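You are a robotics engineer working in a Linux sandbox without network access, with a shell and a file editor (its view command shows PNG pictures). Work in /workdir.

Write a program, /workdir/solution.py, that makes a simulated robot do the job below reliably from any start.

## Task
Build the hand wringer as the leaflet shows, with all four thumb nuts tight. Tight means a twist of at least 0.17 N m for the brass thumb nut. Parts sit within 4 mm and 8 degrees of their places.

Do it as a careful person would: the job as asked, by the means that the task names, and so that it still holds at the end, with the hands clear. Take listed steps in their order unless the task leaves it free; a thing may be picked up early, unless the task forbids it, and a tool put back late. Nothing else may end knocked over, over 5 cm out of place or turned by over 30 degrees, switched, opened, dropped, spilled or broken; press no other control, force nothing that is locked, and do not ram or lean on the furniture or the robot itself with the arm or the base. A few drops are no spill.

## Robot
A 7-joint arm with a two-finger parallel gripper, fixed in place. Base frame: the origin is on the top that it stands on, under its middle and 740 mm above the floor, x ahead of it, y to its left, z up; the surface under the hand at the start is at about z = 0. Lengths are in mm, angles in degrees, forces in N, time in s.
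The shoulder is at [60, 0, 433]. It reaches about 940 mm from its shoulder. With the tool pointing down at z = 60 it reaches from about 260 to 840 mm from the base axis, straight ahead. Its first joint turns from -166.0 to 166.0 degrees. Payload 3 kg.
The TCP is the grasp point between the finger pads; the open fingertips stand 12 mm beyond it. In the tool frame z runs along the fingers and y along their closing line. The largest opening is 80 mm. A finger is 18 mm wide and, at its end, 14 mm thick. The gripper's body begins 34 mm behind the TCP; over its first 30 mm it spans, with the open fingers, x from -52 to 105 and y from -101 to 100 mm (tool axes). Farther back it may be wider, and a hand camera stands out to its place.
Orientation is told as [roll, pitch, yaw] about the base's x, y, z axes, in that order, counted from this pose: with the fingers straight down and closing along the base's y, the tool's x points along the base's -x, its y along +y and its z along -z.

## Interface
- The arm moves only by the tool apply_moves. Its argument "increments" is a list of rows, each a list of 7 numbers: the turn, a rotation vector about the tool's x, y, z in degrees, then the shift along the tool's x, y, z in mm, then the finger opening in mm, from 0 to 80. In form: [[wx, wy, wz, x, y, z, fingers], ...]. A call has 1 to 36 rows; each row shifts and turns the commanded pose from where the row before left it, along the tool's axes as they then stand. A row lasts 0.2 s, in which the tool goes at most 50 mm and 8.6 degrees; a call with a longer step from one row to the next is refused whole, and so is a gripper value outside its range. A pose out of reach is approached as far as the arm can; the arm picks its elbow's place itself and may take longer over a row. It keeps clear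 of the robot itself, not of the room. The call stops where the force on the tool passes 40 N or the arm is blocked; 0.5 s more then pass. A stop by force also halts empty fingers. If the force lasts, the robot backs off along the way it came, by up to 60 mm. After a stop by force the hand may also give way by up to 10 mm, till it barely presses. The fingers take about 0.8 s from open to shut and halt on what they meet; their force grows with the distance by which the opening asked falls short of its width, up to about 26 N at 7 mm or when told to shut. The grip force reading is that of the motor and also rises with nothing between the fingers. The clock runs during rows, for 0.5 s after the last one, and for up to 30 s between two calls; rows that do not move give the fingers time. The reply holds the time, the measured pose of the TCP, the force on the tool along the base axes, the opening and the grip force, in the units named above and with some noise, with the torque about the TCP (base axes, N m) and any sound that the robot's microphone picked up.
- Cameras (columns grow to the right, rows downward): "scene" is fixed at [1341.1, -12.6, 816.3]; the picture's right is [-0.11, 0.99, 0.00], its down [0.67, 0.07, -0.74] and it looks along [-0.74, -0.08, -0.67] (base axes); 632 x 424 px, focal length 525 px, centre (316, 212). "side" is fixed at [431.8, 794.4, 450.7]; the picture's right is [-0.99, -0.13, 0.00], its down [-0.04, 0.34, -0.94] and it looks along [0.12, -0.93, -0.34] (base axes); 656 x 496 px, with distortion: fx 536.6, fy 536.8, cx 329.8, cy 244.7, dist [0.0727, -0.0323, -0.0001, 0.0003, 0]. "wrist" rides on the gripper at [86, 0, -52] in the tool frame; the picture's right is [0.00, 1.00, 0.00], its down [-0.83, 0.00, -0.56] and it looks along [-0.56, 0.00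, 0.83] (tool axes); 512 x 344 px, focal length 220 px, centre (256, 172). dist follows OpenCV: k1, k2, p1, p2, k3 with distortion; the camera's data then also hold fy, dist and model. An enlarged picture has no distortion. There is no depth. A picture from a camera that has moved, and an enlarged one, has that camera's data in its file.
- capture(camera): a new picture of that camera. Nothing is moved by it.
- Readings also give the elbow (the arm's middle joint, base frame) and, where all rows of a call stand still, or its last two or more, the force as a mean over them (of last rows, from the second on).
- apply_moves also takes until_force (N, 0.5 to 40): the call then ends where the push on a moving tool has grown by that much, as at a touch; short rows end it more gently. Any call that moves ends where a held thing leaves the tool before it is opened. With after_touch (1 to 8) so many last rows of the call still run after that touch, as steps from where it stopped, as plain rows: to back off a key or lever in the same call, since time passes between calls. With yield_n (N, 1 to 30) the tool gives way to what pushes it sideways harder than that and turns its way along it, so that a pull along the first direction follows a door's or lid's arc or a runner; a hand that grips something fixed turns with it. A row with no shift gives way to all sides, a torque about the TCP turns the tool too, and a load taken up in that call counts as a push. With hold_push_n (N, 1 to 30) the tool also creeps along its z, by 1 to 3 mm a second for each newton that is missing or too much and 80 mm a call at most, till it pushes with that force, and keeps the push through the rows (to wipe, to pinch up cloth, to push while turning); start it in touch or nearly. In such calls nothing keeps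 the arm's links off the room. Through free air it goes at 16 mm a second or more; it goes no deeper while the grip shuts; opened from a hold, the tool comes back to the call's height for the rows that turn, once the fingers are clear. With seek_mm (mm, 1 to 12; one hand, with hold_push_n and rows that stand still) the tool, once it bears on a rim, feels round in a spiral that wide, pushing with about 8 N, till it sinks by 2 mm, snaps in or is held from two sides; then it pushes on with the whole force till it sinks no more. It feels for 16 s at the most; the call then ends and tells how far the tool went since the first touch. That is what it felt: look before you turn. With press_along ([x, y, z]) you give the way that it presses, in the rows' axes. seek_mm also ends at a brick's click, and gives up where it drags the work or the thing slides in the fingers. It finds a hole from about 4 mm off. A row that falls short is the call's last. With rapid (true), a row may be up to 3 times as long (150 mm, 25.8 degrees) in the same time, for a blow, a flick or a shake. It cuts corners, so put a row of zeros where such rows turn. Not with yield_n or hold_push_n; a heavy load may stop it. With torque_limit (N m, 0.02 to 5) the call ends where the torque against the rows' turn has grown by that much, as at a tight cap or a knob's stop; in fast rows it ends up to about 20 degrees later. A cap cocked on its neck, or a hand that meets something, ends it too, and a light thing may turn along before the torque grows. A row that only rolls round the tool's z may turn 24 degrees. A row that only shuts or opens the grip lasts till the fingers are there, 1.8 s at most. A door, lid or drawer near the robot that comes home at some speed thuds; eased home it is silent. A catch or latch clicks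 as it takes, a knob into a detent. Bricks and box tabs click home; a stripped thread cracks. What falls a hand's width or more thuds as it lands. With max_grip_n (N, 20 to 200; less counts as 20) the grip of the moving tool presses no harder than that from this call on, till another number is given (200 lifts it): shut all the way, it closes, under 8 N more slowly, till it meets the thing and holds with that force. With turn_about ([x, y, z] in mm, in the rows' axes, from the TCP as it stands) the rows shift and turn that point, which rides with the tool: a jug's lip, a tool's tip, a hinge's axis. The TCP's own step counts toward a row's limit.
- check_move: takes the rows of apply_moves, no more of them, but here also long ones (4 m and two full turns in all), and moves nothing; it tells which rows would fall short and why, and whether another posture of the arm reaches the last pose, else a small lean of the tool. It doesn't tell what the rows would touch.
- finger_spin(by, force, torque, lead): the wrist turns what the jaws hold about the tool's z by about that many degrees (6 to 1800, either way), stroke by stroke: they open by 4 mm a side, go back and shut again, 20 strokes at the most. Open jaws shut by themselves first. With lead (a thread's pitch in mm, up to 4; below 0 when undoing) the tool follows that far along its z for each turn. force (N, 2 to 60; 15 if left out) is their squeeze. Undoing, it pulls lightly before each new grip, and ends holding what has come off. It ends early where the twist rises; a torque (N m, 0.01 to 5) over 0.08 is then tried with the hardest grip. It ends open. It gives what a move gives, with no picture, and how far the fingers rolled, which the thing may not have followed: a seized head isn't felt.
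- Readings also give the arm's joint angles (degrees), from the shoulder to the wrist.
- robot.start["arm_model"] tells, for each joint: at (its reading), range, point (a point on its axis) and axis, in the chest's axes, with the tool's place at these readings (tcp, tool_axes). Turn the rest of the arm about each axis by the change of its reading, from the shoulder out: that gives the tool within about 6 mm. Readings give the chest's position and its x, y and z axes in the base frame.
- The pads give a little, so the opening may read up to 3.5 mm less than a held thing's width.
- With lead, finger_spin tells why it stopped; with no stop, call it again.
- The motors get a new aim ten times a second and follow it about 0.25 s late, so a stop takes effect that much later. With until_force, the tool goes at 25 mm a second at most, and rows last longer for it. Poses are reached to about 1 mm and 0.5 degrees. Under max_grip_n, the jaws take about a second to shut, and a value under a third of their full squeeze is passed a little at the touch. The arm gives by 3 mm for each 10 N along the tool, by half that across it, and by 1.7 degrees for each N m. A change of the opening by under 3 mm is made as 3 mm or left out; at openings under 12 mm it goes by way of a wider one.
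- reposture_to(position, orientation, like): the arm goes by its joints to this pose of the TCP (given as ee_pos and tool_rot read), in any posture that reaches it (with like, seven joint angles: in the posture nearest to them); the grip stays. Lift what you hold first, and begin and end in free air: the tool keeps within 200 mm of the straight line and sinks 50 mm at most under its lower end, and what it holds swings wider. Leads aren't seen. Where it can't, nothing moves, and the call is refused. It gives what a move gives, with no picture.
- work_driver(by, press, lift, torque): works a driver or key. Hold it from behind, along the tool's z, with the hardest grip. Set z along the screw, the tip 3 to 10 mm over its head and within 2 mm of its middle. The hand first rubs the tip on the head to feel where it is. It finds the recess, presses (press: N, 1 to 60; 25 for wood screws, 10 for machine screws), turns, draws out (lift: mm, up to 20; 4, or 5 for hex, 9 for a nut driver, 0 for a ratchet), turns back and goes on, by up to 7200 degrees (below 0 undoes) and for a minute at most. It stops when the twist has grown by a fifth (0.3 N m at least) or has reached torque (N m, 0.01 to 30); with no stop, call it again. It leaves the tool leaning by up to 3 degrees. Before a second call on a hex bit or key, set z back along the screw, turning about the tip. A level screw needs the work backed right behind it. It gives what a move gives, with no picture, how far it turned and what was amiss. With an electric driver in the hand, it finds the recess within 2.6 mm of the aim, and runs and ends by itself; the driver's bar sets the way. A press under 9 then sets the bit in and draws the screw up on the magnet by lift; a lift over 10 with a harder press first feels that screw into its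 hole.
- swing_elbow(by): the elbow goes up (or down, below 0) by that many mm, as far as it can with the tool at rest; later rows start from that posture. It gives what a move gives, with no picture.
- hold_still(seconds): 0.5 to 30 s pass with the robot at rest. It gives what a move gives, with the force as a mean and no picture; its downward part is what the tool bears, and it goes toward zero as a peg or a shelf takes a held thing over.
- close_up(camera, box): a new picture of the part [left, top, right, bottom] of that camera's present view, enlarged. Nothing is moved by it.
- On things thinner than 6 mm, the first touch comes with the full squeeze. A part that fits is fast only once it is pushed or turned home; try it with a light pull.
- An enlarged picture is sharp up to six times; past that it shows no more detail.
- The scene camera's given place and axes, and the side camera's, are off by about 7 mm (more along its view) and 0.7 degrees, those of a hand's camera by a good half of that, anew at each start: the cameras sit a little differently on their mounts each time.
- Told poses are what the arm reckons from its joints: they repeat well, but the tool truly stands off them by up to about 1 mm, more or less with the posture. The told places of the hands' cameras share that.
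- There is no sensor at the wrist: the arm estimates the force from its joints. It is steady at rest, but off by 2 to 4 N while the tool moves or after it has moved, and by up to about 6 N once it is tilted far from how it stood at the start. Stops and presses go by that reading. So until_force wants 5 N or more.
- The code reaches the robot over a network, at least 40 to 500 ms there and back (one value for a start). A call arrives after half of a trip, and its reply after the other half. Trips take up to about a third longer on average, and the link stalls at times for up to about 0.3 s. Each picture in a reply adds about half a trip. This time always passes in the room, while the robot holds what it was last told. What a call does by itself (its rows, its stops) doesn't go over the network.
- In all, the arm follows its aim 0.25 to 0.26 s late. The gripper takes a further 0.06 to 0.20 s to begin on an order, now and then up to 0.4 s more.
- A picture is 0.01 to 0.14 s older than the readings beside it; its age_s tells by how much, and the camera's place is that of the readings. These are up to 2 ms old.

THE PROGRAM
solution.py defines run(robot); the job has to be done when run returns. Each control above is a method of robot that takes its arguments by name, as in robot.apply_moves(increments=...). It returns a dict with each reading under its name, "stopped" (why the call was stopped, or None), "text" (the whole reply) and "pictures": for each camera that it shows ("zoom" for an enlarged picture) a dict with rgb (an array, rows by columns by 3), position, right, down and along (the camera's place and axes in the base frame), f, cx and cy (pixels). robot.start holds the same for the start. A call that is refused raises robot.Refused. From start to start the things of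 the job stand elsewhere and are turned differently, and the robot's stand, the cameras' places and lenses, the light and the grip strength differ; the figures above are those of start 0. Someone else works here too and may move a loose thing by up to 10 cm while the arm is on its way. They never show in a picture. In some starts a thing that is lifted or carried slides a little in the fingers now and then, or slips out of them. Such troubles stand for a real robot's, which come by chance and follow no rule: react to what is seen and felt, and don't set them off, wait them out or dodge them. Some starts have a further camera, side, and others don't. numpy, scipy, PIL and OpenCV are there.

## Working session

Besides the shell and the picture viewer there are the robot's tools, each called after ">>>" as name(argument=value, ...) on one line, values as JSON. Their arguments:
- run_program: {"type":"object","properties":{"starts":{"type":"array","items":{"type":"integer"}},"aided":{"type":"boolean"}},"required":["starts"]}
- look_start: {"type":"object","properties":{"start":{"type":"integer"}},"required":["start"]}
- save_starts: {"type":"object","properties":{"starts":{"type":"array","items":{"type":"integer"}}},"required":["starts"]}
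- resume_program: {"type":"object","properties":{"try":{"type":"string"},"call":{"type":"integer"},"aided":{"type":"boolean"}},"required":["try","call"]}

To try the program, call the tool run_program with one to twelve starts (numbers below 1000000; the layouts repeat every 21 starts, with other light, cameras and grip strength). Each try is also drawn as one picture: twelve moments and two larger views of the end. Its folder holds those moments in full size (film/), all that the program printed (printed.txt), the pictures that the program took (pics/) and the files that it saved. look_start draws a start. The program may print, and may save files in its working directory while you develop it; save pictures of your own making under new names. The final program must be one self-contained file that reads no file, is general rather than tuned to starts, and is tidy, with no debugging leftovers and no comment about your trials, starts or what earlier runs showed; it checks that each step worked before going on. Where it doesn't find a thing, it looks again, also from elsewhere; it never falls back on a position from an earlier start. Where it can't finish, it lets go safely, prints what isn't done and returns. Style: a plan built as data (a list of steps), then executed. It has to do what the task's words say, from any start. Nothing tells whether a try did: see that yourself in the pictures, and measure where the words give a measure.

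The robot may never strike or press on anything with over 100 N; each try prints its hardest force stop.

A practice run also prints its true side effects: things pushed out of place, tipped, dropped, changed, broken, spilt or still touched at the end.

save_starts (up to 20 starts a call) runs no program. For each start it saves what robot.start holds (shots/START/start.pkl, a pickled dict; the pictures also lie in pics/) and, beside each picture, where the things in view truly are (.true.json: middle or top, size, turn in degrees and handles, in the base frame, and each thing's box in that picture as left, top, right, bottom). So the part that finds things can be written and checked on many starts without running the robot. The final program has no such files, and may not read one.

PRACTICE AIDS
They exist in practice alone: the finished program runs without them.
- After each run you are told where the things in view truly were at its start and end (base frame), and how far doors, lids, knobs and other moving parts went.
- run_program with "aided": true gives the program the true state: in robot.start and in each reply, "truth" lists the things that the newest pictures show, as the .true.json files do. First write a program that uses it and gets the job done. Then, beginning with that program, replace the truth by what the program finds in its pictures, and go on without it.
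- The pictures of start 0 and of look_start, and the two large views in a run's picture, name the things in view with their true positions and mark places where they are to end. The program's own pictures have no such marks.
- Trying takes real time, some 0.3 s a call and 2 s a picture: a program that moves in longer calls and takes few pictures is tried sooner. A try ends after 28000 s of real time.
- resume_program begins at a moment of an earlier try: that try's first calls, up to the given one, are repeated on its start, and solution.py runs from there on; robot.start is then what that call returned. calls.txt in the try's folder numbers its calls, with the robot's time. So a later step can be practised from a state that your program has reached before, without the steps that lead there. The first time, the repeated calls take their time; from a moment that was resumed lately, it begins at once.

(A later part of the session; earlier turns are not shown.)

```bash
cd /workdir; cat src/50_eyes.py
```

```text
# ---------------------------------------------------------------- finding things

FOUND = 0.4  # the score from which a fit counts
LIKELY = 0.3  # the same, for a thing that is known to be there
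SURE = 0.55  # the same, for a thing that may be anywhere
LYING = (3, 3, 0.7, 0.2, 0.2, 5)  # how far a thing that lies flat may be off its guessed place, in mm and degrees
SEATED = (2, 2, 3, 2, 2, 3)
HELD = (0.7, 0.4, 0.4, 0.5, 0.7, 0.7)
SLID = (3, 0.4, 3, 0.7, 5, 0.7)


def blobs(mask):
    """The pixels of each patch of a mask, the largest first."""
    count, labels = cv2.connectedComponents(cv2.morphologyEx(mask.astype(np.uint8), cv2.MORPH_OPEN, np.ones((3, 3))))
    return sorted((np.argwhere(labels == k)[:, ::-1] for k in range(1, count)), key=len, reverse=True)


def fits(shape, views, guesses, shifts, step, sigma, pivot=np.eye(4), count=5):
    """Scores and places of a shape that lies at one of the guesses, moved by one of the shifts.

    sigma tells how it may then still move, about pivot in its own frame. Further views may be a little off the first.
    """
    def to_camera(x, k):
        return shifted(intos[k] @ guess @ pivot @ twist(x) @ back, np.r_[x[4 + 2 * k:6 + 2 * k], 0] if k else 0)

    intos, back = [inverse(view.camera) for view in views], inverse(pivot)
    yield 0.0, guesses[0]
    for guess in search(shape, views, guesses, shifts, step, count):
        x, share = adjust(shape, views, to_camera, np.r_[sigma, [0.5, 0.5] * (len(views) - 1)], 2.5 * step)
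        place = guess @ pivot @ twist(x) @ back
        core = carry(place, shape.core)
        colours = np.concatenate([view.at(view.fill, core[view.shows(core)]) for view in views])
        yield share * min(1.0, 0.5 + (colours.mean() if len(colours) else 0.5)), place


def best_fit(shape, view, *arguments):
    return max(fits(shape, [view], *arguments), key=lambda fit: fit[0])


def fit_lying(kind, view, place, spread, turn, sigma=LYING):
    """Fits a thing that has kept its tilt, up to spread mm and turn degrees off the place."""
    step, upright = max(1.0, kind.size / 70, spread / 20), abs(place[2, 2]) > 0.99
    turns = grid([min(turn, kind.period / 2) if upright else turn], np.degrees(3 * step / kind.size))[:, 0]
    guesses = [turned(place, angle * Z, carry(place, kind.shape.middle)) for angle in turns]
    return best_fit(kind.shape, view, guesses, grid((spread, spread, 0), step), step, sigma, pose(turn=place[:3, :3].T))


def carve(kind, views, point, scene):
    """Where the room is that a kind's colour takes up near a point in all the views, and its longest direction; or None."""
    reach, votes = 0.6 * kind.size + 15, []
    points = point + grid((reach, reach, max(36, 0.6 * reach)), max(1.5, kind.size / 60))
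    points = points[(points[:, 2] > 0) & (sum(view.at(view.fill, points) > 0.5 for view in views) > 1)]
    for view in views:
        known = view.at(scene.look_alikes(view, kind), points) | ~view.shows(points)
        votes.append(np.where(known, 0.1, view.at(view.fill, points) + 0.03))
    weights = np.prod(votes, 0)
    if (weights > 0.05).sum() < 10:
        return None
    for _ in range(5):
        near = weights * np.exp(-(np.linalg.norm(points - point, axis=1) / (0.7 * kind.size)) ** 4)
        point = np.average(points, 0, near)
    return point, np.linalg.eigh(np.cov(points.T, aweights=near))[1][:, -1]


def fit_tumbled(kind, views, point, axis, scene):
    """Fits a thing that lies in any attitude at about this point, or along this axis if it is long."""
    def doubt(place):
        """The toll for a place in which the thing would float, stick in another or be hidden for the most part."""
        misfit = max(scene.gap(shape, place), -scene.gap(shape, place, scene.strewn() + scene.riders()))
        shown = max(view.shows(carry(place, shape.core)).mean() for view in views)
        return 0.06 * np.clip(misfit - 1, 0, 4) + max(0, 0.6 - shown)

    def best(guesses):
        sigma = (4, 4, 4, 10 if kind.flip else 0.01, 10, 10 if kind.period else 0.01)
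        return max(((score - doubt(place), place) for score, place in fits(shape, views, guesses, shifts, step, sigma, pivot, 14)),
                   key=lambda fit: fit[0])

    shape, step, pivot = kind.shape, max(1.5, kind.size / 50), pose(kind.shape.middle)
    if kind.size > 100:
        ends = np.degrees([(np.arctan2(a * axis[1], a * axis[0]), -np.arcsin(a * axis[2])) for a in SIDES])
        turns = [spin(yaw * Z) @ spin(tilt * Y) @ spin(roll * X) for end in ends[:1 + (kind.period == 360)]
                 for yaw, tilt in end + grid((3, 3), 3) for roll in grid([min(kind.flip / 2, 90)], 22.5)[:, 0]]
        shifts = grid((8 * step, 2 * step, 3 * step), step) @ np.array([axis, np.cross(Z, axis), Z])
    else:
        yaws = np.arange(0, 360, 15 if kind.size < 50 else 10)
        turns = [spin(yaw * Z) for yaw in yaws[yaws <= kind.period]]
        turns += [turn @ spin(180 * X) for turn in turns if kind.flip == 360]
        turns += [spin(yaw * Z) @ spin(tilt * spin(way * Z) @ X) for yaw in yaws
                  for tilt in np.arange(30, min(kind.flip / 2, 150) + 1, 30) for way in range(0, kind.period or 1, 30)]
        shifts = grid((4 * step, 4 * step, 2 * step), step)
    guesses = [pose(point - step * Z, turn) @ inverse(pivot) for turn in turns]
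    guesses = [shifted(guess, max(0, step - carry(guess, shape.hull)[:, 2].min()) * Z) for guess in guesses]
    score, place = best(guesses)
    if kind is TRAY:  # upturned, it shows no edges that it would not show upright
        score_over, over = best([turned(place, 180 * place[:3, 0], carry(place, shape.middle))])
        return (score_over, over) if score_over > score + 0.18 else (score, place)
    return score, place


def settled(kind, place):
    """The place of a thing, set right where it all but lies on a face on the table or in the rack."""
    shape, face = kind.shape, np.abs(place[2, :3]).argmax()
    up = place[:3, face] * np.sign(place[2, face])
    level = turned(place, np.degrees(np.cross(up, Z)), carry(place, shape.middle))
    for drop in (carry(level, shape.hull)[:, 2].min(), *[level[2, 3] - kind.rest] * bool(kind.rest)):
        if np.abs(carry(shifted(level, -drop * Z) - place, shape.hull)).max() < 2.5:
            return shifted(level, -drop * Z)
    return place


def overview(picture):
    """The places of the frame and of the leaflet in a picture of the whole bench; None for one that is not found.

    Seen from before the leaflet, the frame's x points to the right.
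    """
    view = View(picture)
    view.table = np.median(view.hues, (0, 1))
    view.cover([(STAND.shape, np.eye(4)), (shoulder_shape(), np.eye(4))])
    view.fill = view.likeness(GREEN)
    for blob in blobs(view.fill > 0.5)[:2]:
        guess = flat(*view.on_level(blob.mean(0), 30)[:2])
        score, frame = fit_lying(FRAME, view, guess, 50, 90, (8, 8, 5, 0.3, 0.3, 4))
        if score > FOUND:
            break
    else:
        return None, None
    light, window = np.ascontiguousarray(view.hues[..., 2]), np.ones((int(view.f / 45) | 1,) * 2, np.uint8)
    around = grid((200, 100, 0), 25)
    table = np.median(view.sample(light, view.project(carry(frame, around[np.abs(around[:, 0]) > 140]))[None]))
    paper = cv2.morphologyEx(light, cv2.MORPH_CLOSE, window)
    view.fill = cv2.blur(((paper > table + 0.2) & (paper - cv2.erode(light, window) > 0.25)).astype(np.float32), window.shape)
    guesses = [frame @ flat(0, 0, 0, side) @ flat(0, 200, 0, yaw) for side in (0, 180) for yaw in range(-40, 41, 4)]
    score, leaflet = best_fit(LEAFLET.shape, view, guesses, grid((300, 300, 0), 12), 12, (10, 10, 5, 0.5, 0.5, 4))
    if (inverse(frame) @ leaflet)[1, 3] < 0:
        frame = frame @ flat(0, 0, 0, 180)
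    if score < SURE or FRAME.shape.gap(LEAFLET.shape, inverse(frame) @ leaflet, 20) < 10:
        return levelled(frame, 0), None
    return levelled(frame, 0), levelled(frame, 0) @ levelled(inverse(frame) @ leaflet, 0)


class Eyes:
    """The camera on the hand: lens is its told pose in the tool's frame, mount the correction to it."""

    def __init__(self, robot, arm, scene):
        self.robot, self.arm, self.scene = robot, arm, scene
        self.wide = View(robot.start["pictures"]["wrist"])
        self.lens, self.mount = inverse(arm.tool) @ self.wide.told, np.eye(4)
        self.table = None

    def picture(self, points=None):
        """A new picture, enlarged to the points if there are any."""
        self.arm.settle()
        if points is None:
            return View(self.robot.capture(camera="wrist")["pictures"]["wrist"], self.mount)
        size = self.wide.size
        pixels = np.clip(self.wide.pixels(carry(inverse(self.arm.tool @ self.lens @ self.mount), points)), 0, size)
        half = np.clip((np.ptp(pixels, axis=0) / size).max(), 0.17, 1) * size / 2
        middle = np.clip((pixels.min(0) + pixels.max(0)) / 2, half, size - half)
        reply = self.robot.close_up(camera="wrist", box=np.r_[middle - half, middle + half].tolist())
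        return View(reply["pictures"]["zoom"], self.mount)

    def bodies(self, *skip):
        """All that can hide something from the camera."""
        fingers = (hand_shape(round(self.arm.width), False), self.arm.tool)
        return [fingers] + [(thing.kind.shape, thing.place) for thing in self.scene.things if thing not in skip]

    def expect(self, thing, view):
        """Prepares a view for fitting the thing."""
        if view.table is None:
            view.gauge(self.table, [(thing.kind.shape, thing.place), *self.bodies()[1:]])
        view.fill = view.likeness(thing.kind.colour)
        view.cover(self.bodies(thing))
        return view

    def close_view(self, thing, margin):
        """A new picture of a thing and a margin round it, prepared for fitting the thing."""
        corners = thing.kind.shape.corners
        return self.expect(thing, self.picture(carry(thing.place, corners + margin * np.sign(corners - corners.mean(0)))))

    def viewpoints(self, points, distance, skip, load, best_pitch):
        """Postures that show the points from this distance, the best first; with a load, the camera may look past it."""
        camera, target, found = self.lens @ self.mount, (points.min(0) + points.max(0)) / 2, []
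        bearing = np.degrees(np.arctan2(*(target - self.arm.points[0])[1::-1]))
        for pitch, turn, aside in itertools.product((20, 0, 35, -15), range(0, 360, 30), (0, 0.6, -0.6) if load else (0,)):
            axes = spin((bearing + turn) * Z) @ DOWN @ spin(pitch * Y)
            eye = target - distance * axes @ camera[:3, :3] @ unit(Z + aside * X)
            tool = pose(eye - axes @ camera[:3, 3], axes)
            wrist = carry(inverse(self.scene.frame.place) @ tool, WRIST)
            joints = self.arm.posture(tool) if tool[2, 3] > 125 and wrist[1] < SHELF else None
            if joints is None or not self.arm.at_ease(joints) or self.scene.clearance(joints, self.arm.width, load) < 22:
                continue
            bodies = [(hand_shape(round(self.arm.width), False), tool)] + self.bodies(*skip, load and load.thing)[1:]
            if load:
                bodies.append((load.thing.kind.shape, tool @ load.in_hand))
            seen = in_sight(points, eye, bodies) & self.wide.inside(self.wide.pixels(carry(inverse(tool @ camera), points)), 10)
            found.append((abs(pitch - best_pitch) / 200 + np.abs(joints - self.arm.joints).sum() / 2000 - seen.mean(), joints))
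        return [joints for _, joints in sorted(found, key=lambda pair: pair[0])]

    def learn_table(self, view):
        """Takes the table's hues from around the frame."""
        around = grid((200, 130, 0), 10)
        pixels = view.project(carry(self.scene.frame.place, around[(np.abs(around) > (150, 95, 0)).any(1)]))
        self.table = np.median(view.sample(view.hues, pixels[view.inside(pixels)][None])[0], 0)

    def calibrate(self, views):
        """Finds the camera's mount and the frame's place from several views of the frame; tells how well they fit."""
        def to_camera(x, k):
            return inverse(views[k].camera @ twist(x[:6])) @ frame @ twist(x[6:])

        def misses(x):
            return np.concatenate([x / sigma] + [0.3 * (views[k].pixels(carry(to_camera(x, k), points)) - pixels).ravel()
                                                 for k, points, pixels in sightings])

        frame, sigma, sightings = self.scene.frame.place, np.array([5, 5, 5, 0.6, 0.6, 0.6, 10, 10, 0.1, 0.02, 0.02, 3]), []
        for k, view in enumerate(views):
            view.gauge(self.table, [])
            view.fill = view.likeness(GREEN)
            score, place = best_fit(FRAME.shape, view, [frame], grid((18, 18, 12), 2), 2, (5, 5, 5, 1, 1, 1.5))
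            points, pixels, _ = view.outline(FRAME.shape, inverse(view.camera) @ place)
            if score > FOUND:
                sightings.append((k, points[::20], pixels[::20]))
        rough = least_squares(misses, np.zeros(12), loss="soft_l1").x
        x, share = adjust(FRAME.shape, views, lambda x, k: to_camera(rough + x, k), sigma, 1.5)
        self.mount = self.mount @ twist((rough + x)[:6])
        self.scene.move_frame(levelled(frame @ twist((rough + x)[6:]), 0))
        return share

    def locate(self, thing, spread, turn, view=None):
        """Looks for a thing near its place; returns the score and the place, with the height and the tilt as they were."""
        view = self.expect(thing, view) if view else self.close_view(thing, spread + 2)
        score, place = fit_lying(thing.kind, view, thing.place, spread, turn)
        before, after = (carry(T, thing.kind.shape.middle) for T in (thing.place, place))
        yaw = yaw_of(place @ inverse(thing.place))
        return score, shifted(turned(thing.place, yaw * Z, before), (after - before) * (1, 1, 0))

    def identify(self, kinds, overall, blob):
        """The best score for one of these kinds at a blob of a picture, and the thing if it lies there in full view."""
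        patches = [overall.on_level(blob, kind.rest + 8) for kind in kinds]
        middles = [(points.min(0) + points.max(0)) / 2 for points in patches]
        span, size = np.ptp(patches[0], axis=0).max() / 2, max(kind.size for kind in kinds)
        view = self.picture(middles[0] + grid((1, 1, 0), 1) * (span + 0.25 * size + 6))
        fits = [(*self.locate(Thing(kind, flat(x, y, kind.rest)), max(8, 0.2 * kind.size, span - 0.4 * kind.size), 180, view), kind)
                for kind, (x, y, _) in zip(kinds, middles)]
        score, place, kind = max(fits, key=lambda fit: fit[0])
        clear = self.scene.gap(kind.shape, place, self.scene.all_of(RACK), table=False) > -2
        whole = view.shows(carry(place, kind.shape.skin)).mean() > 0.8
        return score * clear, Thing(kind, place) if score > SURE and clear and whole else None

    def spot(self, view, missing):
        """Adds the missing things that lie in a view as they were laid out; returns the points that stay in doubt."""
        doubts = [np.zeros((0, 3))]
        for colour in (BLUE, WOOD, PALE, GREEN, RED, BRASS, BLACK):
            mask = view.likeness(colour) > 0.5
            while kinds := [kind for kind in missing() if kind.colour is colour]:
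                view.cover(self.bodies())
                for shape, place in self.bodies()[1:]:
                    mask &= ~view.silhouette(shape, place, 1)
                blob = next(iter(blobs(mask)), None)
                if blob is None:
                    break
                mask[blob[:, 1], blob[:, 0]] = False
                points, size = view.on_level(blob, kinds[0].rest + 8), kinds[0].size
                width, length = sorted(cv2.minAreaRect(points[:, :2].astype(np.float32))[1])
                ragged = size > 100 and len(blob) < 0.45 * np.prod(cv2.minAreaRect(blob.astype(np.float32))[1])
                if ragged or not (7 < width < 100 and 0.25 * size < length < 1.3 * size + 50) or view.shows(points).mean() < 0.6:
                    continue
                whole = view.inside(blob, 3).all() and np.linalg.norm(points - view.camera[:3, 3], axis=1).min() < 560
                score, thing = self.identify(kinds, view, blob) if whole else (FOUND, None)
                if thing:
                    self.scene.add(thing)
                elif score > LIKELY:
                    doubts.append(points)
        view.cover(self.bodies())
        return np.vstack(doubts)

    def suspects(self, view, kind):
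        """The points at which a lost thing may lie: where a view shows its colour, and not on a known thing."""
        eye = view.camera[:3, 3]
        for blob in blobs((view.likeness(kind.colour) > 0.5) & ~self.scene.look_alikes(view, kind)):
            ray = unit(view.on_level(blob.mean(0), 0) - eye)
            points = eye + np.arange(20, 620, 3)[:, None] * ray
            hits = points[self.scene.distance(points) < 0]
            if len(hits) and in_sight(hits[:1], eye, self.bodies()[:1])[0]:
                sides = np.sort(cv2.minAreaRect(blob.astype(np.float32))[1]) + 1
                width, length = sides * carry(inverse(view.camera), hits[0])[2] / view.f
                if width > 7 and 0.4 * kind.size < length < 1.4 * kind.size + 20 and len(blob) > 0.4 * sides.prod():
                    yield hits[0] - 12 * ray

    def in_hand(self, load, spread):
        """Fits the held part, which may have slid and swung between the jaws; returns the score and its pose in them.

        A picture hardly tells how far off the part is: unless it has clearly slid, it keeps its distance.
        """
        view = self.close_view(load.thing, spread + 2)
        shape, size, tool = load.thing.kind.shape, load.thing.kind.size, view.told @ inverse(self.lens)
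        step, pivot, into = max(0.8, size / 160), inverse(load.in_hand), inverse(view.camera) @ tool
        swings = grid([2.5 * spread * min(1, 60 / size)], np.degrees(3 * step / size))[:, 0]
        guesses = [tool @ twist((0, 0, 0, 0, angle, 0)) @ load.in_hand for angle in swings]
        stayed = best_fit(shape, view, [tool @ load.in_hand], np.zeros((1, 3)), step, HELD, pivot)
        slid = best_fit(shape, view, guesses, grid((spread, 0, spread), step) @ tool[:3, :3].T, step, SLID, pivot)
        score, motion = stayed[0], inverse(tool) @ stayed[1] @ pivot
        if slid[0] > stayed[0] + 0.04:
            score, motion = slid[0], inverse(tool) @ slid[1] @ pivot
            start = np.r_[motion[:3, 3], spin_of(motion)]
            motion = twist(adjust(shape, [view], lambda x, _: into @ twist(x) @ load.in_hand, SLID, 0, start)[0])
        middle = carry(load.in_hand, shape.corners.mean(0))
        shift, ray = carry(motion, middle) - middle, unit(carry(motion, middle) - inverse(into)[:3, 3])
        if np.linalg.norm(np.cross(shift, ray)) < 1.3 and abs(shift @ ray) < 5.5:
            motion = shifted(motion, -0.9 * (shift @ ray) * ray)
        return score, motion @ load.in_hand

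    def frame_near(self, x, span, spread):
        """Fits the frame by its piece round x, as it shows from here; returns the score and its place."""
        frame, skin = self.scene.frame, FRAME.shape.skin
        view = self.expect(frame, self.picture(carry(frame.place, skin[np.abs(skin[:, 0] - x) < span] * (1.05, 1.05, 1))))
        return best_fit(FRAME.shape, view, [levelled(frame.place, 0)], grid((spread, spread, 0), 1), 1, (2, 2, 1, 0.1, 0.1, 0.3))

    def seated(self, thing):
        """Fits a part that is in its seat or a little over it; returns the score and how far it is off, in mm and degrees.

        Up to 2 mm along the line of sight are put down to the picture.
        """
        view = self.close_view(thing, 16)
        score, place = best_fit(thing.kind.shape, view, [shifted(thing.place, 4 * Z)], grid((2, 2, 7), 1), 1, SEATED)
        ray = unit((place - view.camera)[:3, 3])
        return score, *apart(thing.place, shifted(place, np.clip((thing.place - place)[:3, 3] @ ray, -2, 2) * ray))
```

```bash
cd /workdir; cat src/60_plan.py; cat debug.py; cat mk.sh
```

```text
# ---------------------------------------------------------------- the plan, and how to take and to put a part

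class Step(NamedTuple):
    """A part and its seat on the frame.

    It first meets the frame at the height entry and is let go at the height release, or up to slack higher,
    leaning outward by lean. A part that would hide the frame is first held aside by so much. A nut is then turned
    down its thread, which is so many mm long.
    """
    kind: Kind
    seat: tuple
    entry: float
    release: float
    slack: float
    lean: float = 0.0
    aside: float = 0.0
    thread: float = 0.0

    def __str__(self):
        return f"{self.kind.name} at {self.seat[:2]}"


PLAN = [
    Step(TRAY, (0, 0, 10), 14, 10.5, 4.5, aside=-75),
    *(Step(LOWER_BLOCK, (a * 112, 0, 20), 125, 90, 28) for a in SIDES),
    Step(CRANK_ROLLER, (0, 0, 46), 139, 46, 14, aside=-50),
    Step(TOP_ROLLER, (0, 0, 82), 139, 82, 14, aside=-50),
    *(Step(UPPER_BLOCK, (a * 112, 0, 94), 125, 95.5, 12) for a in SIDES),
    *(Step(BUFFER, (a * 112, 0, 108), 125, 108, 6) for a in SIDES),
    *(Step(YOKE, (a * 112, 0, 125.2), 150, 125.2, 12) for a in SIDES),
    *(Step(NUT, (a * 112, b * 25, 141.2), 150, 141.5, 6, thread=6) for b in SIDES for a in SIDES),
    *(Step(BOARD, (0, b * 54, 48), 58, 53, 3.2, -b * 13, -b * 85) for b in SIDES[::-1]),
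]
LIFT = 30.0
RACK_PLAY = 38.0  # how far from its place the rack may be left


class Take(NamedTuple):
    """How a thing is taken: the grip, the opening of the jaws and the posture above it."""
    cost: float
    thing: Thing
    grip: Grip
    opening: float
    joints: np.ndarray


class Put(NamedTuple):
    """How a part is built in: its turn on the frame and the posture above the frame."""
    cost: float
    turn: float
    joints: np.ndarray


class Nudge(NamedTuple):
    """How a thing is slid under the shut finger tips: the tool's pose on it, the shift and the posture above it."""
    tool: np.ndarray
    shift: np.ndarray
    joints: np.ndarray


def standoff(kind):
    """The shift of the tool from a grip back to where the camera sees the whole part."""
    return pose((0, 0, -120 if kind.size > 100 else -65))


def clear_height(kind):
    """The height at which a part passes over the studs."""
    return STUD_TOP + 15 - kind.shape.corners[0, 2]


def unrolled(kind, grip):
    """The turn with which a part goes in: the top roller may go in at any roll, so the hand stands upright."""
    return grip.upright @ inverse(grip.tool) if kind is TOP_ROLLER else np.eye(4)


@contextlib.contextmanager
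def supposing(things, motion):
    """Moves things in thought, for the time of a with block."""
    places = [thing.place for thing in things]
    for thing in things:
        thing.place = motion @ thing.place
    try:
        yield
    finally:
        for thing, place in zip(things, places):
            thing.place = place


class Planner:
    """Chooses grips and postures that the arm reaches without touching anything; failed lists grips' poses that did not do."""

    def __init__(self, arm, scene):
        self.arm, self.scene = arm, scene
        self.failed = []

    def beside(self, more=(), without=()):
        """A planner for the scene with some things added and some left out."""
        return Planner(self.arm, Scene(self.arm, [t for t in self.scene.things if t not in without] + list(more)))

    def over_seat(self, step, turn, height):
        """The place of a part on its way into its seat."""
        x, y, _ = step.seat
        return self.scene.frame.place @ twist((x, y, height, step.lean, 0, 0)) @ flat(0, 0, 0, turn)

    def follow(self, tools, opening, skip):
        """The cost of going through these poses and the posture at the last one, or None."""
        if any(self.scene.gap(hand_shape(round(opening)), tool, skip) < 1.2 for tool in tools[1:]):
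            return None
        cost, joints = 0.0, None
        for tool in tools:
            joints = self.arm.posture(tool) if joints is None else self.arm.solve(tool, joints)
            if joints is None or self.scene.elbow_room(joints) < 8:
                return None
            play = np.minimum(joints - self.arm.low, self.arm.high - joints)
            if play[6] < 4:
                return None
            cost += np.maximum(0, 12 - play).sum()
        return cost, joints

    def toll(self, tool):
        """What a pose of the tool costs for being like those that have failed."""
        return sum(20 * (abs(tool[:3, 1] @ other[:3, 1]) > 0.9) + 25 * (sum(apart(tool, other)) < 6)
                   for other in self.failed if apart(tool, other)[0] < 30)

    def take(self, thing, grip):
        tool = thing.place @ grip.tool
        for play in (12, 8, 5):
            opening = min(80.0, grip.width + play)
            hand = hand_shape(round(opening))
            fitting = carry(tool, hand.hull)[:, 2].min() > 1.5 and hand.gap(thing.kind.shape, inverse(grip.tool), 1) > 0
            if fitting and (gap := self.scene.gap(hand, tool, [thing], table=False)) > 2:
                above = tool @ standoff(thing.kind)
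                way = self.follow([tool, shifted(tool, LIFT * Z), between(tool, above, 0.5), above], opening, [thing])
                cost = grip.cost + 3 * max(0, 8 - gap) + 2 * (12 - play) + self.toll(tool)
                return way and Take(cost + way[0], thing, grip, opening, way[1])
        return None

    def best_take(self, thing, grips):
        best = None
        for grip in sorted(grips, key=lambda grip: grip.cost):
            take = self.take(thing, grip) if best is None or grip.cost < best.cost else None
            if take and (best is None or take.cost < best.cost):
                best = take
        return best

    def any_take(self, thing):
        """The best way to take a thing that is only to be laid elsewhere, or None."""
        kind = thing.kind
        return self.best_take(thing, kind.grips) or self.best_take(thing, HAULS if kind in ROLLERS else holds(kind))

    def puts(self, step, grip, skip):
        """The ways to build in a part that is held with this grip."""
        opening = grip.width + 5
        for turn in np.arange(0, 360, step.kind.period or 15):
            tools = [self.over_seat(step, turn, height) @ unrolled(step.kind, grip) @ grip.tool
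                     for height in (step.release, step.entry + 5, clear_height(step.kind))]
            gap = self.scene.gap(hand_shape(round(opening)), tools[0], skip)
            way = gap > 0.7 and self.follow(tools, opening, skip)
            if way:
                yield Put(way[0] + 3 * max(0, 5 - gap), turn, way[1])

    def ways(self, step):
        """The best way to take a loose part that also lets the arm build it in, or None."""
        things, best, known = self.scene.loose(step.kind), None, {}
        for grip, thing in sorted(itertools.product(step.kind.grips, things), key=lambda pair: pair[0].cost):
            if best and grip.cost >= best.cost:
                break
            take = self.take(thing, grip)
            if take is None:
                continue
            like = grip if step.kind.period else next(g for g in step.kind.grips if g.pitch == grip.pitch)
            if like not in known:
                known[like] = list(self.puts(step, like, [thing]))
            for put in known[like]:
                turning = abs(take.joints[6] - self.arm.joints[6]) + abs(take.joints[6] - put.joints[6])
                cost = take.cost + put.cost + 0.03 * turning
                if best is None or cost < best.cost:
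                    best = take._replace(cost=cost)
        return best

    def haul(self, step, drawn):
        """How to draw the rack on so that the arm gets at the step's roller: a take (None if it stays) and a distance.

        The rack has been drawn toward the robot by drawn so far. Returns None if no distance will do.
        """
        riders = self.scene.riders()
        if not {step.kind, TOP_ROLLER} <= {rider.kind for rider in riders}:
            return None
        top, options = riders[1], []
        for distances in (np.arange(0, 125 - drawn, 5), np.arange(-5, -RACK_PLAY - drawn - 1, -5)):
            for distance in distances:
                with supposing(riders, pose(distance * riders[0].place[:3, 1])):
                    if distance and min(self.scene.gap(t.kind.shape, t.place, riders, table=False) for t in riders) < 5:
                        break
                    far = abs(drawn + distance) > RACK_PLAY - (4 if distance else 0)
                    toll = (30 if distance else 0) + abs(distance) / 2 + (30 if far else 0)
                    if (far and step.kind is TOP_ROLLER) or any(cost < toll for cost, _ in options):
                        continue
                    take = self.ways(step)
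                    if take:
                        options.append((take.cost + toll, distance))
        for share, (_, distance) in itertools.product((1, 0.5), sorted(options)):
            if not distance:
                return None, 0
            for grip in sorted(HAULS, key=lambda grip: grip.cost):
                takes = []
                for part in (0, 1, 0.33, 0.67):
                    with supposing(riders, pose(part * share * distance * riders[0].place[:3, 1])):
                        takes.append(self.take(top, grip) if all(takes) else None)
                if all(takes):
                    return takes[0]._replace(opening=min(take.opening for take in takes)), share * distance
        return None

    def in_the_way(self, step, drawn):
        """A thing that has to be laid elsewhere before the step can be done, or None."""
        scene, others, riders = self.scene, self.scene.strewn(), self.scene.riders()
        if any(rider.kind is step.kind for rider in riders):
            haul = self.beside(without=others).haul(step, drawn)
            with supposing(riders, pose((haul[1] if haul else 0) * riders[0].place[:3, 1])):
                return next((t for t in others if Scene(self.arm, riders).gap(t.kind.shape, t.place, table=False) < 6), None)
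        parts = scene.loose(step.kind)
        for part in parts:
            if self.any_take(part):
                return part
        for part in parts:
            for other in sorted(others, key=lambda t: scene.gap(part.kind.shape, part.place, set(scene.things) - {t}, False))[:5]:
                if other is not part and self.any_take(other) and self.beside(without=[other]).any_take(part):
                    return other
        return None

    def nudge(self, thing):
        """How to slide a hemmed-in thing along the table to where it can be taken, or None."""
        shape, scene, tools, options = thing.kind.shape, self.scene, [], []
        skin = carry(thing.place, shape.skin)
        top = skin[skin[:, 2] > skin[:, 2].max() - 0.5]
        middle = top.mean(0)
        end = top[np.linalg.norm(top - middle, axis=1).argmax()] - middle
        for share, pitch, roll, yaw in itertools.product((0, 0.4, -0.4, 0.8, -0.8), (0, 20, -20, 40), (0, 15, -15), ROUND):
            axes = spin(yaw * Z) @ DOWN @ spin((roll, pitch, 0))
            tips = grid((1, 1, 0), 1) * (9, 14, 0) @ axes.T + 12 * axes[:, 2]
            tool = pose(middle + share * end - tips[tips[:, 2] < tips[:, 2].min() + 0.5].mean(0), axes)
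            if len(tools) < 60 and (gap := scene.gap(hand_shape(0), tool, [thing])) > 2.5:
                tools += [(abs(pitch) + 2 * abs(roll) + 40 * abs(share) + 3 * max(0, 8 - gap), tool)]
        room = min(3, scene.gap(shape, thing.place, [thing], table=False) - 0.5)
        for bearing in range(0, 360, 20):
            able = [tool for _, tool in sorted(tools, key=lambda pair: pair[0])]
            for distance in range(10, 101, 10):
                shift = distance * spin(bearing * Z) @ X
                able = [tool for tool in able if scene.gap(hand_shape(0), shifted(tool, shift), [thing]) > 2.5]
                if not able or scene.gap(shape, shifted(thing.place, shift), [thing], table=False) < room:
                    break
                if distance % 20 == 0:
                    options.append((distance, shift, able))
        for choice in (thing.kind.grips, holds(thing.kind)):
            for distance, shift, able in sorted(options, key=lambda option: option[0]):
                with supposing([thing], pose(0.7 * shift)):
                    take = next(filter(None, (self.take(thing, grip) for grip in choice)), None)
                with supposing([thing], pose(shift)):
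                    take = take and self.take(thing, take.grip)
                for tool in able if take else ():
                    way = self.follow([shifted(tool, shift), tool, *(tool @ pose(-back * Z) for back in (20, 40, 65))], 0, [thing])
                    if way:
                        return Nudge(tool, shift, way[1])
        return None

    def later(self, kind):
        """A planner for the scene with the frame built up as far as it is when the last part of this kind is taken."""
        last = max(k for k, step in enumerate(PLAN) if step.kind is kind)
        return self.beside(Thing(step.kind, self.over_seat(step, 0, step.seat[2])) for step in PLAN[:last])

    def astray(self):
        """A part that lies tipped or will be hemmed in by the time that it is needed, and can be taken now; or None."""
        loose = self.scene.strewn() + self.scene.riders()[1:]
        for part in self.scene.strewn():
            later = self.later(part.kind).beside(without=loose)
            if not any(later.take(part, grip) for grip in part.kind.grips) and self.any_take(part):
                return part
        return None

    def spot(self, take, bench):
        """A free place within the bench's outline to lay the thing, where it is easy to take again, or None."""
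        thing, grip, frame, riders = take.thing, take.grip, self.scene.frame.place, self.scene.riders()
        kind, later = thing.kind, self.later(thing.kind)
        if self.scene.loose(CRANK_ROLLER) and kind not in (TRAY, LOWER_BLOCK):
            later = later.beside(Thing(t.kind, shifted(t.place, distance * riders[0].place[:3, 1]))
                                 for t in riders for distance in (35, 70))
        next_grips = [other for other in holds(kind) if other.face == grip.face] if grip.left else kind.grips
        least = min(other.cost for other in next_grips)
        next_grips = sorted((other for other in next_grips if other.cost < least + 12),
                            key=lambda other: -abs(other.tool[:3, 1] @ grip.tool[:3, 1]))[:6]
        lay, rest = laying(kind.shape, grip), lying(kind.shape, FACES[grip.face * bool(grip.left)])
        points = carry(frame, grid((450, 300, 0), 15)) * (1, 1, 0)
        points = points[np.abs(np.linalg.norm(points - self.arm.points[0] * (1, 1, 0), axis=1) - 480) < 220]
        points = points[np.argsort(np.linalg.norm(points - thing.place[:3, 3], axis=1))][3:]
        yaws = (0, 180, 90, 270, 45, 135, 225, 315)
        places = [(flat(x, y, 0, yaw_of(frame) + yaw), None) for x, y, _ in points for yaw in yaws]
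        if kind is TRAY:
            places[:0] = [(board.place @ flat(0, 0, 10, yaw), board) for yaw in yaws for board in self.scene.loose(BOARD)]
        for room, (place, under) in itertools.product((24, 14), places):
            corners = carry(place @ lay, kind.shape.corners)[:, :2]
            if not under and ((corners @ bench[:, :2].T + bench[:, 2]).max() > 0
                              or later.scene.gap(kind.shape, place @ lay, [thing], table=False) < room):
                continue
            if under and later.scene.gap(kind.shape, place, [thing, *self.scene.loose(BOARD)], table=False) < 10:
                continue
            with supposing([thing], place @ lay @ inverse(thing.place)):
                down = self.take(thing, grip)
            with supposing([thing], place @ rest @ inverse(thing.place)):
                again = filter(None, (later.take(thing, other) for other in next_grips))
                if down and down.cost < grip.cost + 55 - room and any(other.cost < least + 48 - room for other in again):
                    return place @ lay
        return None


# ================================================================ DEBUG (not in the final program)
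import pickle, time, traceback, os, sys
np.set_printoptions(precision=2, suppress=True, linewidth=170)
KINDS = {k.name: k for k in (FRAME, RACK, LEAFLET, STAND, TRAY, LOWER_BLOCK, UPPER_BLOCK, CRANK_ROLLER, TOP_ROLLER, BUFFER, YOKE, NUT, BOARD)}
class D:
    calls = 0; truths = []; n = 0; log = []; job = None; pic = None; quiet = 0; f = None
def say(*a):
    if D.f is None: D.f = open('trace.txt', 'w')
    print(f'[{D.calls}]', *a, file=D.f, flush=True)
class Tap:
    def __init__(s, robot): s.r = robot; s.start = robot.start; s.Refused = robot.Refused
    def __getattr__(s, name):
        fn = getattr(s.r, name)
        def call(**k):
            D.calls += 1
            r = fn(**k)
            if r.get('truth') and name in ('capture', 'close_up'): D.truths.append((D.calls, r['truth']))
            if name in ('capture', 'close_up'): D.pic = 0 if D.pic is None else D.pic + 1
            elif name != 'hold_still':
                say('  ', name, len(k.get('increments', ())), k.get('until_force', ''), 't%.0f' % r['t'], np.array(r['ee_pos']), np.array(r['tool_rot']), 'F', np.array(r['wrist_force']), *(('T%.3f' % r['wrist_torque'][2],) if 'torque_limit' in k else ()), 'w', r['width'], 'g', r['gripper_force'], 'q', np.array(r['joint angles']).round().astype(int), (r['stopped'] or '').split('; the commanded')[0], r['text'][r['text'].find('fingers rolled'):].replace('\n', ' ')[:40] if name == 'finger_spin' else '', ' '.join(l for l in r['text'].split('\n') if 'sound' in l.lower() or 'short' in l.lower()))
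            return r
        return call
def dump(job):
    e, a = job.eyes, job.arm
    return dict(arm={k: v for k, v in vars(a).items() if k not in ('robot', 'reply')}, things=[(t.kind.name, t.place, t.seat) for t in job.scene.things],
                eyes=dict(lens=e.lens, mount=e.mount, table=e.table), wide=dict(f=e.wide.f, centre=e.wide.centre, size=e.wide.size),
                job={k: v for k, v in vars(job).items() if k not in ('robot', 'arm', 'scene', 'eyes', 'planner', 'load', 'built')}, calls=D.calls,
                built={PLAN.index(s): job.scene.things.index(t) for s, t in job.built.items()})
def restore(robot, st):
    job = Job.__new__(Job); job.robot = robot; job.load = job.trouble = None; vars(job).update(st['job'])
    a = job.arm = Arm.__new__(Arm); vars(a).update(st['arm']); a.robot = robot; a.mid_roll = (a.low[6] + a.high[6]) / 2
    if robot is not None and 'ee_pos' in robot.start: a.read(robot.start, a.aim)
    job.scene = Scene(a, [Thing(KINDS[n], p, s) for n, p, s in st['things']])
    e = job.eyes = Eyes.__new__(Eyes); vars(e).update(st['eyes']); e.robot, e.arm, e.scene = robot, a, job.scene
    e.wide = View.__new__(View); vars(e.wide).update(st['wide'])
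    job.built = {PLAN[k]: job.scene.things[i] for k, i in st.get('built', {}).items()}
    job.planner = Planner(a, job.scene); D.calls = st['calls']
    return job
_best_fit = best_fit
def overlay(view, shape, place, text):
    im = (255 * (np.ascontiguousarray(view.rgb[:, :, ::-1]) / 255.) ** 0.75).astype(np.uint8)
    for u in view.outline(shape, inverse(view.camera) @ place)[1]: cv2.circle(im, tuple(int(v) for v in np.round(u * 16)), 10, (255, 0, 255), -1, cv2.LINE_AA, 4)
    cv2.putText(im, text, (4, 14), 0, 0.5, (0, 255, 255), 1); return im
def best_fit(shape, view, guesses, *a, **k):
    t0 = time.time(); score, place = _best_fit(shape, view, guesses, *a, **k); views = [view]
    name = next(n for n, kk in KINDS.items() if kk.shape is shape)
    g = guesses[len(guesses) // 2]; d = inverse(g) @ place
    say('fit', D.n, name, 'pic', D.pic, 'score %.2f' % score, 'at', place[:3, 3], 'yaw %.1f' % yaw_of(place), *(('up', place[2, :3]) if len(views) > 1 else ('d', d[:3, 3], spin_of(d))), '%.1fs' % (time.time() - t0))
    os.makedirs('fits', exist_ok=True); cv2.imwrite('fits/%03d.jpg' % D.n, np.hstack([overlay(v, shape, place, '%d %s %.2f' % (D.n, name, score)) for v in views]))
    if len(views) == 1:
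        D.log.append(dict(args=(guesses, a, k), n=D.n, name=name, pic=D.pic, score=score, place=place, guess=g, told=view.told, camera=view.camera,
                      covers=[(next((n for n, kk in KINDS.items() if kk.shape is s), 'hand'), p) for s, p in view.covers], width=D.job.arm.width if D.job else 0,
                      table=D.job.eyes.table if D.job else None))
    D.n += 1
    return score, place
_tumbled, _carve = fit_tumbled, carve
def carve(kind, views, point, scene):
    vs = [dict(rgb=v.rgb, f=v.f, centre=v.centre, camera=v.camera, table=v.table.astype(np.float16), width=D.job.arm.width, covers=[(next((n for n, kk in KINDS.items() if kk.shape is s), 'hand'), p) for s, p in v.covers]) for v in views]
    pickle.dump(dict(kind=kind.name, views=vs, point=point), open('exam%03d_%d.pkl' % (D.n, D.calls), 'wb'))
    r = _carve(kind, views, point, scene)
    if r is None: say('examine', kind.name, 'nothing at', point)
    return r
def fit_tumbled(kind, views, point, *a):
    t0 = time.time(); r = _tumbled(kind, views, point, *a)
    say('examine', D.n, kind.name, len(views), 'score %.2f' % r[0], carry(r[1], kind.shape.middle).round(1), 'up', r[1][2, :3], '%.0fs' % (time.time() - t0))
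    for t in (D.truths[-1][1] if D.truths else []):
        if np.linalg.norm(np.array(t['centre']) - point) < 5 + kind.size / 4: say('   truth', t['name'], t['centre'], 'tilt', t.get('tilt'))
    os.makedirs('fits', exist_ok=True); cv2.imwrite('fits/%03d.jpg' % D.n, np.hstack([overlay(v, kind.shape, r[1], '%d %s %.2f' % (D.n, kind.name, r[0])) for v in views])); D.n += 1
    return r
_cal = Eyes.calibrate
def cal(self, views):
    r = _cal(self, views); say('calibrate', len(views), 'share %.2f' % r, 'mount', self.mount[:3, 3], spin_of(self.mount), 'frame', self.scene.frame.place[:3, 3], yaw_of(self.scene.frame.place)); return r
Eyes.calibrate = cal
_init = Setback.__init__
def sb(self, *a): _init(self, *a); say('SETBACK', *a)
Setback.__init__ = sb
_seated = Eyes.seated
def seated(self, thing):
    r = _seated(self, thing); say('inspect', thing.kind.name, np.array(r)); return r
Eyes.seated = seated
def print(*a, **k):
    if 'file' in k: __builtins__['print'](*a, **k) if isinstance(__builtins__, dict) else __builtins__.print(*a, **k)
    else: sys.stdout.write('[%d s%s] %s\n' % (D.calls, getattr(D, 'k', ''), ' '.join(map(str, a))[:400]))
INJECT = float(os.environ.get('INJ', INJ))
_lift, _tighten = Job.lift, Job.tighten
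D.drops = collections.Counter()
def lift(self):
    _lift(self)
    if not INJECT or D.drops[D.k] or D.rng.random() > INJECT: return
    D.drops[D.k] += 1; arm, rng = self.arm, D.rng
    up = rng.choice([0, 10, 30, 60, 100]); side = np.r_[rng.normal(size=2), 0]
    over = rng.random() < 0.15 and self.load.grip in PLAN[D.k].kind.grips
    if over:
        put = min(self.planner.puts(PLAN[D.k], self.load.grip, [self.load.thing]), key=lambda p: p.cost, default=None)
        if put: self.travel(put.joints); self.move(shifted(arm.tool, 12 * side)); up = 0
    if up: self.move(shifted(arm.tool, up * Z))
    w = arm.width + 3.5; step = arm.tool[:3, :3].T @ (side * (0 if up == 0 else 2.5) + 6 * Z); rv = rng.normal(size=3) * (1.0 if up else 0.3)
    rows = [[*rv.tolist(), *step.tolist(), o] for o in (0, w, w + 1, w + 1, w + 1)] + [[0, 0, 0, 0, 0, 0, 0]] * 3
    say('INJECT', self.load.thing.kind.name, 'up', up, 'over', over); print('inject', self.load.thing.kind.name, up, 'over' * bool(over))
    arm.read(self.robot.apply_moves(increments=rows))
    if arm.width > 3: arm.jaws(w + 5); arm.jaws(0)
    arm.jaws(0); self.check(None)
Job.lift = lift
def tighten(self, step):
    if not INJECT: return _tighten(self, step)
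Job.tighten = tighten
_resists = Arm.resists
def resists(self, torque):
    r = _resists(self, torque); t1 = self.reply['wrist_torque'][2]; self.settle(); say('twist', r, t1, self.reply['wrist_torque'][2], 'g', self.reply['gripper_force']); return r
Arm.resists = resists
_run = run
def run(robot):
    tap = Tap(robot); t0 = time.time(); D.rng = np.random.default_rng(int(robot.start['pictures']['wrist']['rgb'].sum()) if robot.start.get('pictures', {}).get('wrist') else 0)
    try:
        if RESUME:
            job = D.job = restore(tap, pickle.load(open(f'/workdir/runs/{RESUME[0]}/state{RESUME[1]}.pkl', 'rb')))
        else:
            job = D.job = Job(tap)
            if not job.persist(job.orient): return
        for k in range(RESUME[1] if RESUME else 0, UPTO + 1):
            if k == len(PLAN): job.persist(job.finish); print('DONE'); break
            pickle.dump(dump(job), open(f'state{k}.pkl', 'wb')); step = PLAN[k]; D.k = k
            if k == UPTO: break
            say('STEP', k, step, 'real %.0f' % (time.time() - t0))
            if not (job.persist(job.fit, step) and (not step.thread or job.persist(job.tighten, step))): print('GAVE UP'); job.persist(job.finish); break
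    except Exception:
        say(traceback.format_exc()); print(traceback.format_exc()[-300:])
    finally:
        pickle.dump(D.log, open('log.pkl', 'wb')); pickle.dump(D.truths, open('truths.pkl', 'wb')); print('calls', D.calls, 'real %.0f' % (time.time() - t0))
#!/bin/bash
# mk.sh UPTO [try k]
cd /workdir
if [ -n "$2" ]; then R="('$2', $3)"; python3 -c "import pickle;print('resume at call',pickle.load(open('runs/$2/state$3.pkl','rb'))['calls'])"; else R=None; fi
(cat src/*.py; echo; echo "UPTO, RESUME, INJ = $1, $R, ${INJ:-0}"; cat debug.py) > solution.py
python3 -m py_compile solution.py
```

```bash
cd /workdir; cp -r src src_bak9; ls runs | tail -15; cat ev.sh tr.sh; ./tr.sh 049_start46 13 | cut -c1-220 | head -70
```

```text
048_start29
048_start3
048_start31
048_start6
048_start9
049_start42
049_start43
049_start44
049_start45
049_start46
049_start47
049_start48
049_start49
049_start50
049_start51
#!/bin/bash
# ev.sh RUN STEP : events only
/workdir/tr.sh $1 $2 | grep -v '^\[[0-9]*\] \(am\|rp\) ' | sed 's/ d \[.*//' | cut -c1-130
#!/bin/bash
# tr.sh RUN STEP
awk "/STEP $2 /,/STEP $(($2+1)) /" /workdir/runs/$1/trace.txt | sed 's/stopped in row/sir/; s/: the force on the tool changed by as much as was asked//; s/   apply_moves/am/; s/   reposture_to 0/rp/; s/  */ /g; s/\[ /[/g' | cut -c1-175
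[868] STEP 13 thumb nut at (-112, 25) real 2037
[869] am 1 t1734 [418.3 -154.3 210.9] [0.2 20. 93.5] F [1.2 -0.8 -0.9] w 35.6 g 0.1 q [-19 1 -5 158 -57 21 -64] 
[870] rp t1738 [282.4 -160.6 214.8] [0.1 15.2 -74.9] F [1.3 -0.8 -1. ] w 35.6 g 0.1 q [-37 -13 -2 170 15 36 23] 
[871] am 12 t1741 [282.1 -160.3 80.7] [0.1 15.2 -75. ] F [0.3 -1. 0. ] w 35.6 g 0.0 q [-40 23 9 161 45 10 -2] 
[873] fit 205 thumb nut pic 208 score 0.81 at [277.95 -143.52 0.57] yaw -0.0 d [0.32 0.35 0.57] [-0.03 0.01 -0.01] 0.1s
[874] am 3 t1745 [280.7 -152.7 55.4] [0.1 15.2 -75. ] F [0.5 -1.2 1. ] w 35.6 g 0.0 q [-45 30 14 159 49 4 -7] 
[875] am 8 10.0 t1747 [278.2 -143.4 17.6] [0.1 15.1 -75. ] F [0.9 -0.3 -0.5] w 35.6 g 0.1 q [-52 41 20 156 51 -4 -10] 
[876] am 1 t1749 [278. -143.3 17.6] [0.1 15.2 -75. ] F [0.7 -0.1 -0.5] w 22.8 g 32.9 q [-52 41 20 156 51 -4 -10] 
[877] am 7 25 t1751 [277.9 -143.5 48. ] [0.1 15.2 -75. ] F [0.2 0.5 -2.4] w 22.8 g 33.0 q [-48 32 18 159 51 1 -8] 
[877] INJECT thumb nut up 0 over False
[878] am 8 t1754 [277.2 -143.5 78.2] [0.6 13.1 -76.9] F [-0.3 -0.9 -1.9] w 0.0 g 25.8 q [-48 25 19 163 53 3 -6] 
[879] am 1 t1755 [277.2 -143.4 78.2] [0.6 13.1 -76.9] F [-0.2 -1.1 -1.7] w 0.0 g 26.0 q [-48 25 19 163 53 3 -6] 
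[879] SETBACK the thumb nut has slipped out of the jaws
[880] am 6 15 t1758 [277.3 -143. 103.3] [0.6 13.1 -76.9] F [-0.4 -0.8 -2.3] w 0.0 g 25.4 q [-42 17 14 166 49 8 0] 
[881] rp t1760 [308. -141.5 261.5] [0.1 35.1 -55.1] F [0.6 -0.2 -1.9] w 0.0 g 25.6 q [-41 -7 5 154 12 67 11] 
[884] fit 206 thumb nut pic 210 score 0.79 at [257.09 -202.46 0.18] yaw -0.0 d [-0.05 0.15 0.18] [-0. 0.02 -0.01] 0.1s
[885] rp t1765 [276. -155.1 144.8] [0.1 19.8 -65. ] F [1.7 -0.5 0.2] w 0.0 g 25.4 q [-41 6 4 166 20 27 8] 
[888] rp t1771 [294.7 -111.9 138.2] [0.1 35.1 54.9] F [-0.2 0.4 -1. ] w 0.0 g 25.4 q [-14 10 0 164 -62 38 -10] 
[891] rp t1779 [369.6 -104.1 157.8] [0.1 -15. -154.8] F [-0.2 -0.4 -0.9] w 0.0 g 25.4 q [-19 7 1 160 -24 26 -200] 
[893] examine 207 thumb nut 3 score 0.80 [272.3 -147.6 8. ] up [-0. -0.01 1. ] 3s
[893] truth brass thumb nut [273.0, -148.0, 7.0] tilt 0
[894] am 1 t1786 [369.8 -104. 157.7] [0.1 -15. -154.9] F [-0.1 -0.4 -1. ] w 36.0 g 0.2 q [-19 7 1 160 -24 26 -200] 
[894] SETBACK there is no free way for the arm
[895] am 5 15 t1791 [369.9 -103.8 182.5] [0.1 -15. -154.9] F [-0.6 1.4 -1.9] w 36.0 g 0.2 q [-19 2 2 161 -20 30 -203] 
[896] am 1 t1793 [370. -103.9 182.5] [0.1 -15. -154.9] F [-0.6 1.3 -2.1] w 36.0 g 0.0 q [-19 2 2 161 -21 30 -203] 
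[896] SETBACK there is no free way for the arm
[897] am 5 15 t1797 [369.9 -104. 207.2] [0.1 -15. -154.9] F [0. 0.9 -2.6] w 36.0 g 0.0 q [-18 -3 2 161 -17 34 -206] 
[898] am 1 t1800 [370. -104.1 207.2] [0.1 -15. -154.9] F [0. 0.9 -2.5] w 36.0 g 0.1 q [-18 -3 2 161 -18 34 -206] 
[898] SETBACK there is no free way for the arm
[899] am 5 15 t1804 [370. -103.5 232. ] [0.1 -15. -154.9] F [0. 0.1 -3.2] w 36.0 g 0.0 q [-18 -8 2 162 -15 39 -208] 
[900] am 1 t1806 [370. -103.5 231.9] [0.1 -15. -154.9] F [0. 0.2 -3.1] w 36.0 g 0.0 q [-18 -8 2 162 -15 39 -208] 
[900] SETBACK there is no free way for the arm
[901] am 5 15 t1810 [370.2 -103.1 256.6] [0.1 -15. -154.9] F [0.9 0.2 -2.2] w 36.0 g 0.1 q [-17 -13 2 161 -13 44 -210] 
[902] am 1 t1812 [370.2 -103.1 256.4] [0.1 -15. -154.9] F [0.9 0.3 -1.9] w 36.0 g 0.1 q [-17 -13 2 161 -13 44 -209] 
[902] SETBACK there is no free way for the arm
[903] am 1 t1816 [370.2 -103.1 256.4] [0.1 -15. -154.9] F [1. 0.3 -1.9] w 36.0 g 0.1 q [-17 -13 2 161 -13 44 -209] 
[903] SETBACK there is no free way for the arm
[904] am 1 t1820 [370.2 -103.1 256.5] [0.1 -15. -154.9] F [0.8 0.4 -2.2] w 36.0 g 0.1 q [-17 -13 2 161 -13 44 -209] 
[904] SETBACK there is no free way for the arm
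[905] am 1 t1825 [370.2 -103.1 256.4] [0.1 -15. -154.9] F [0.7 0.5 -1.9] w 36.0 g 0.1 q [-17 -13 2 161 -13 44 -209] 
[905] SETBACK there is no free way for the arm
[906] am 1 t1829 [370.2 -103.1 256.4] [0.1 -15. -154.9] F [0.9 0.4 -2.1] w 36.0 g 0.1 q [-17 -13 2 161 -13 44 -209] 
[906] SETBACK there is no free way for the arm
[907] am 2 t1832 [370.2 -102.5 280.1] [0.1 -15. -154.9] F [0.8 0.6 -2. ] w 36.0 g 0.1 q [-10 -17 -5 160 -14 49 -209] 
```

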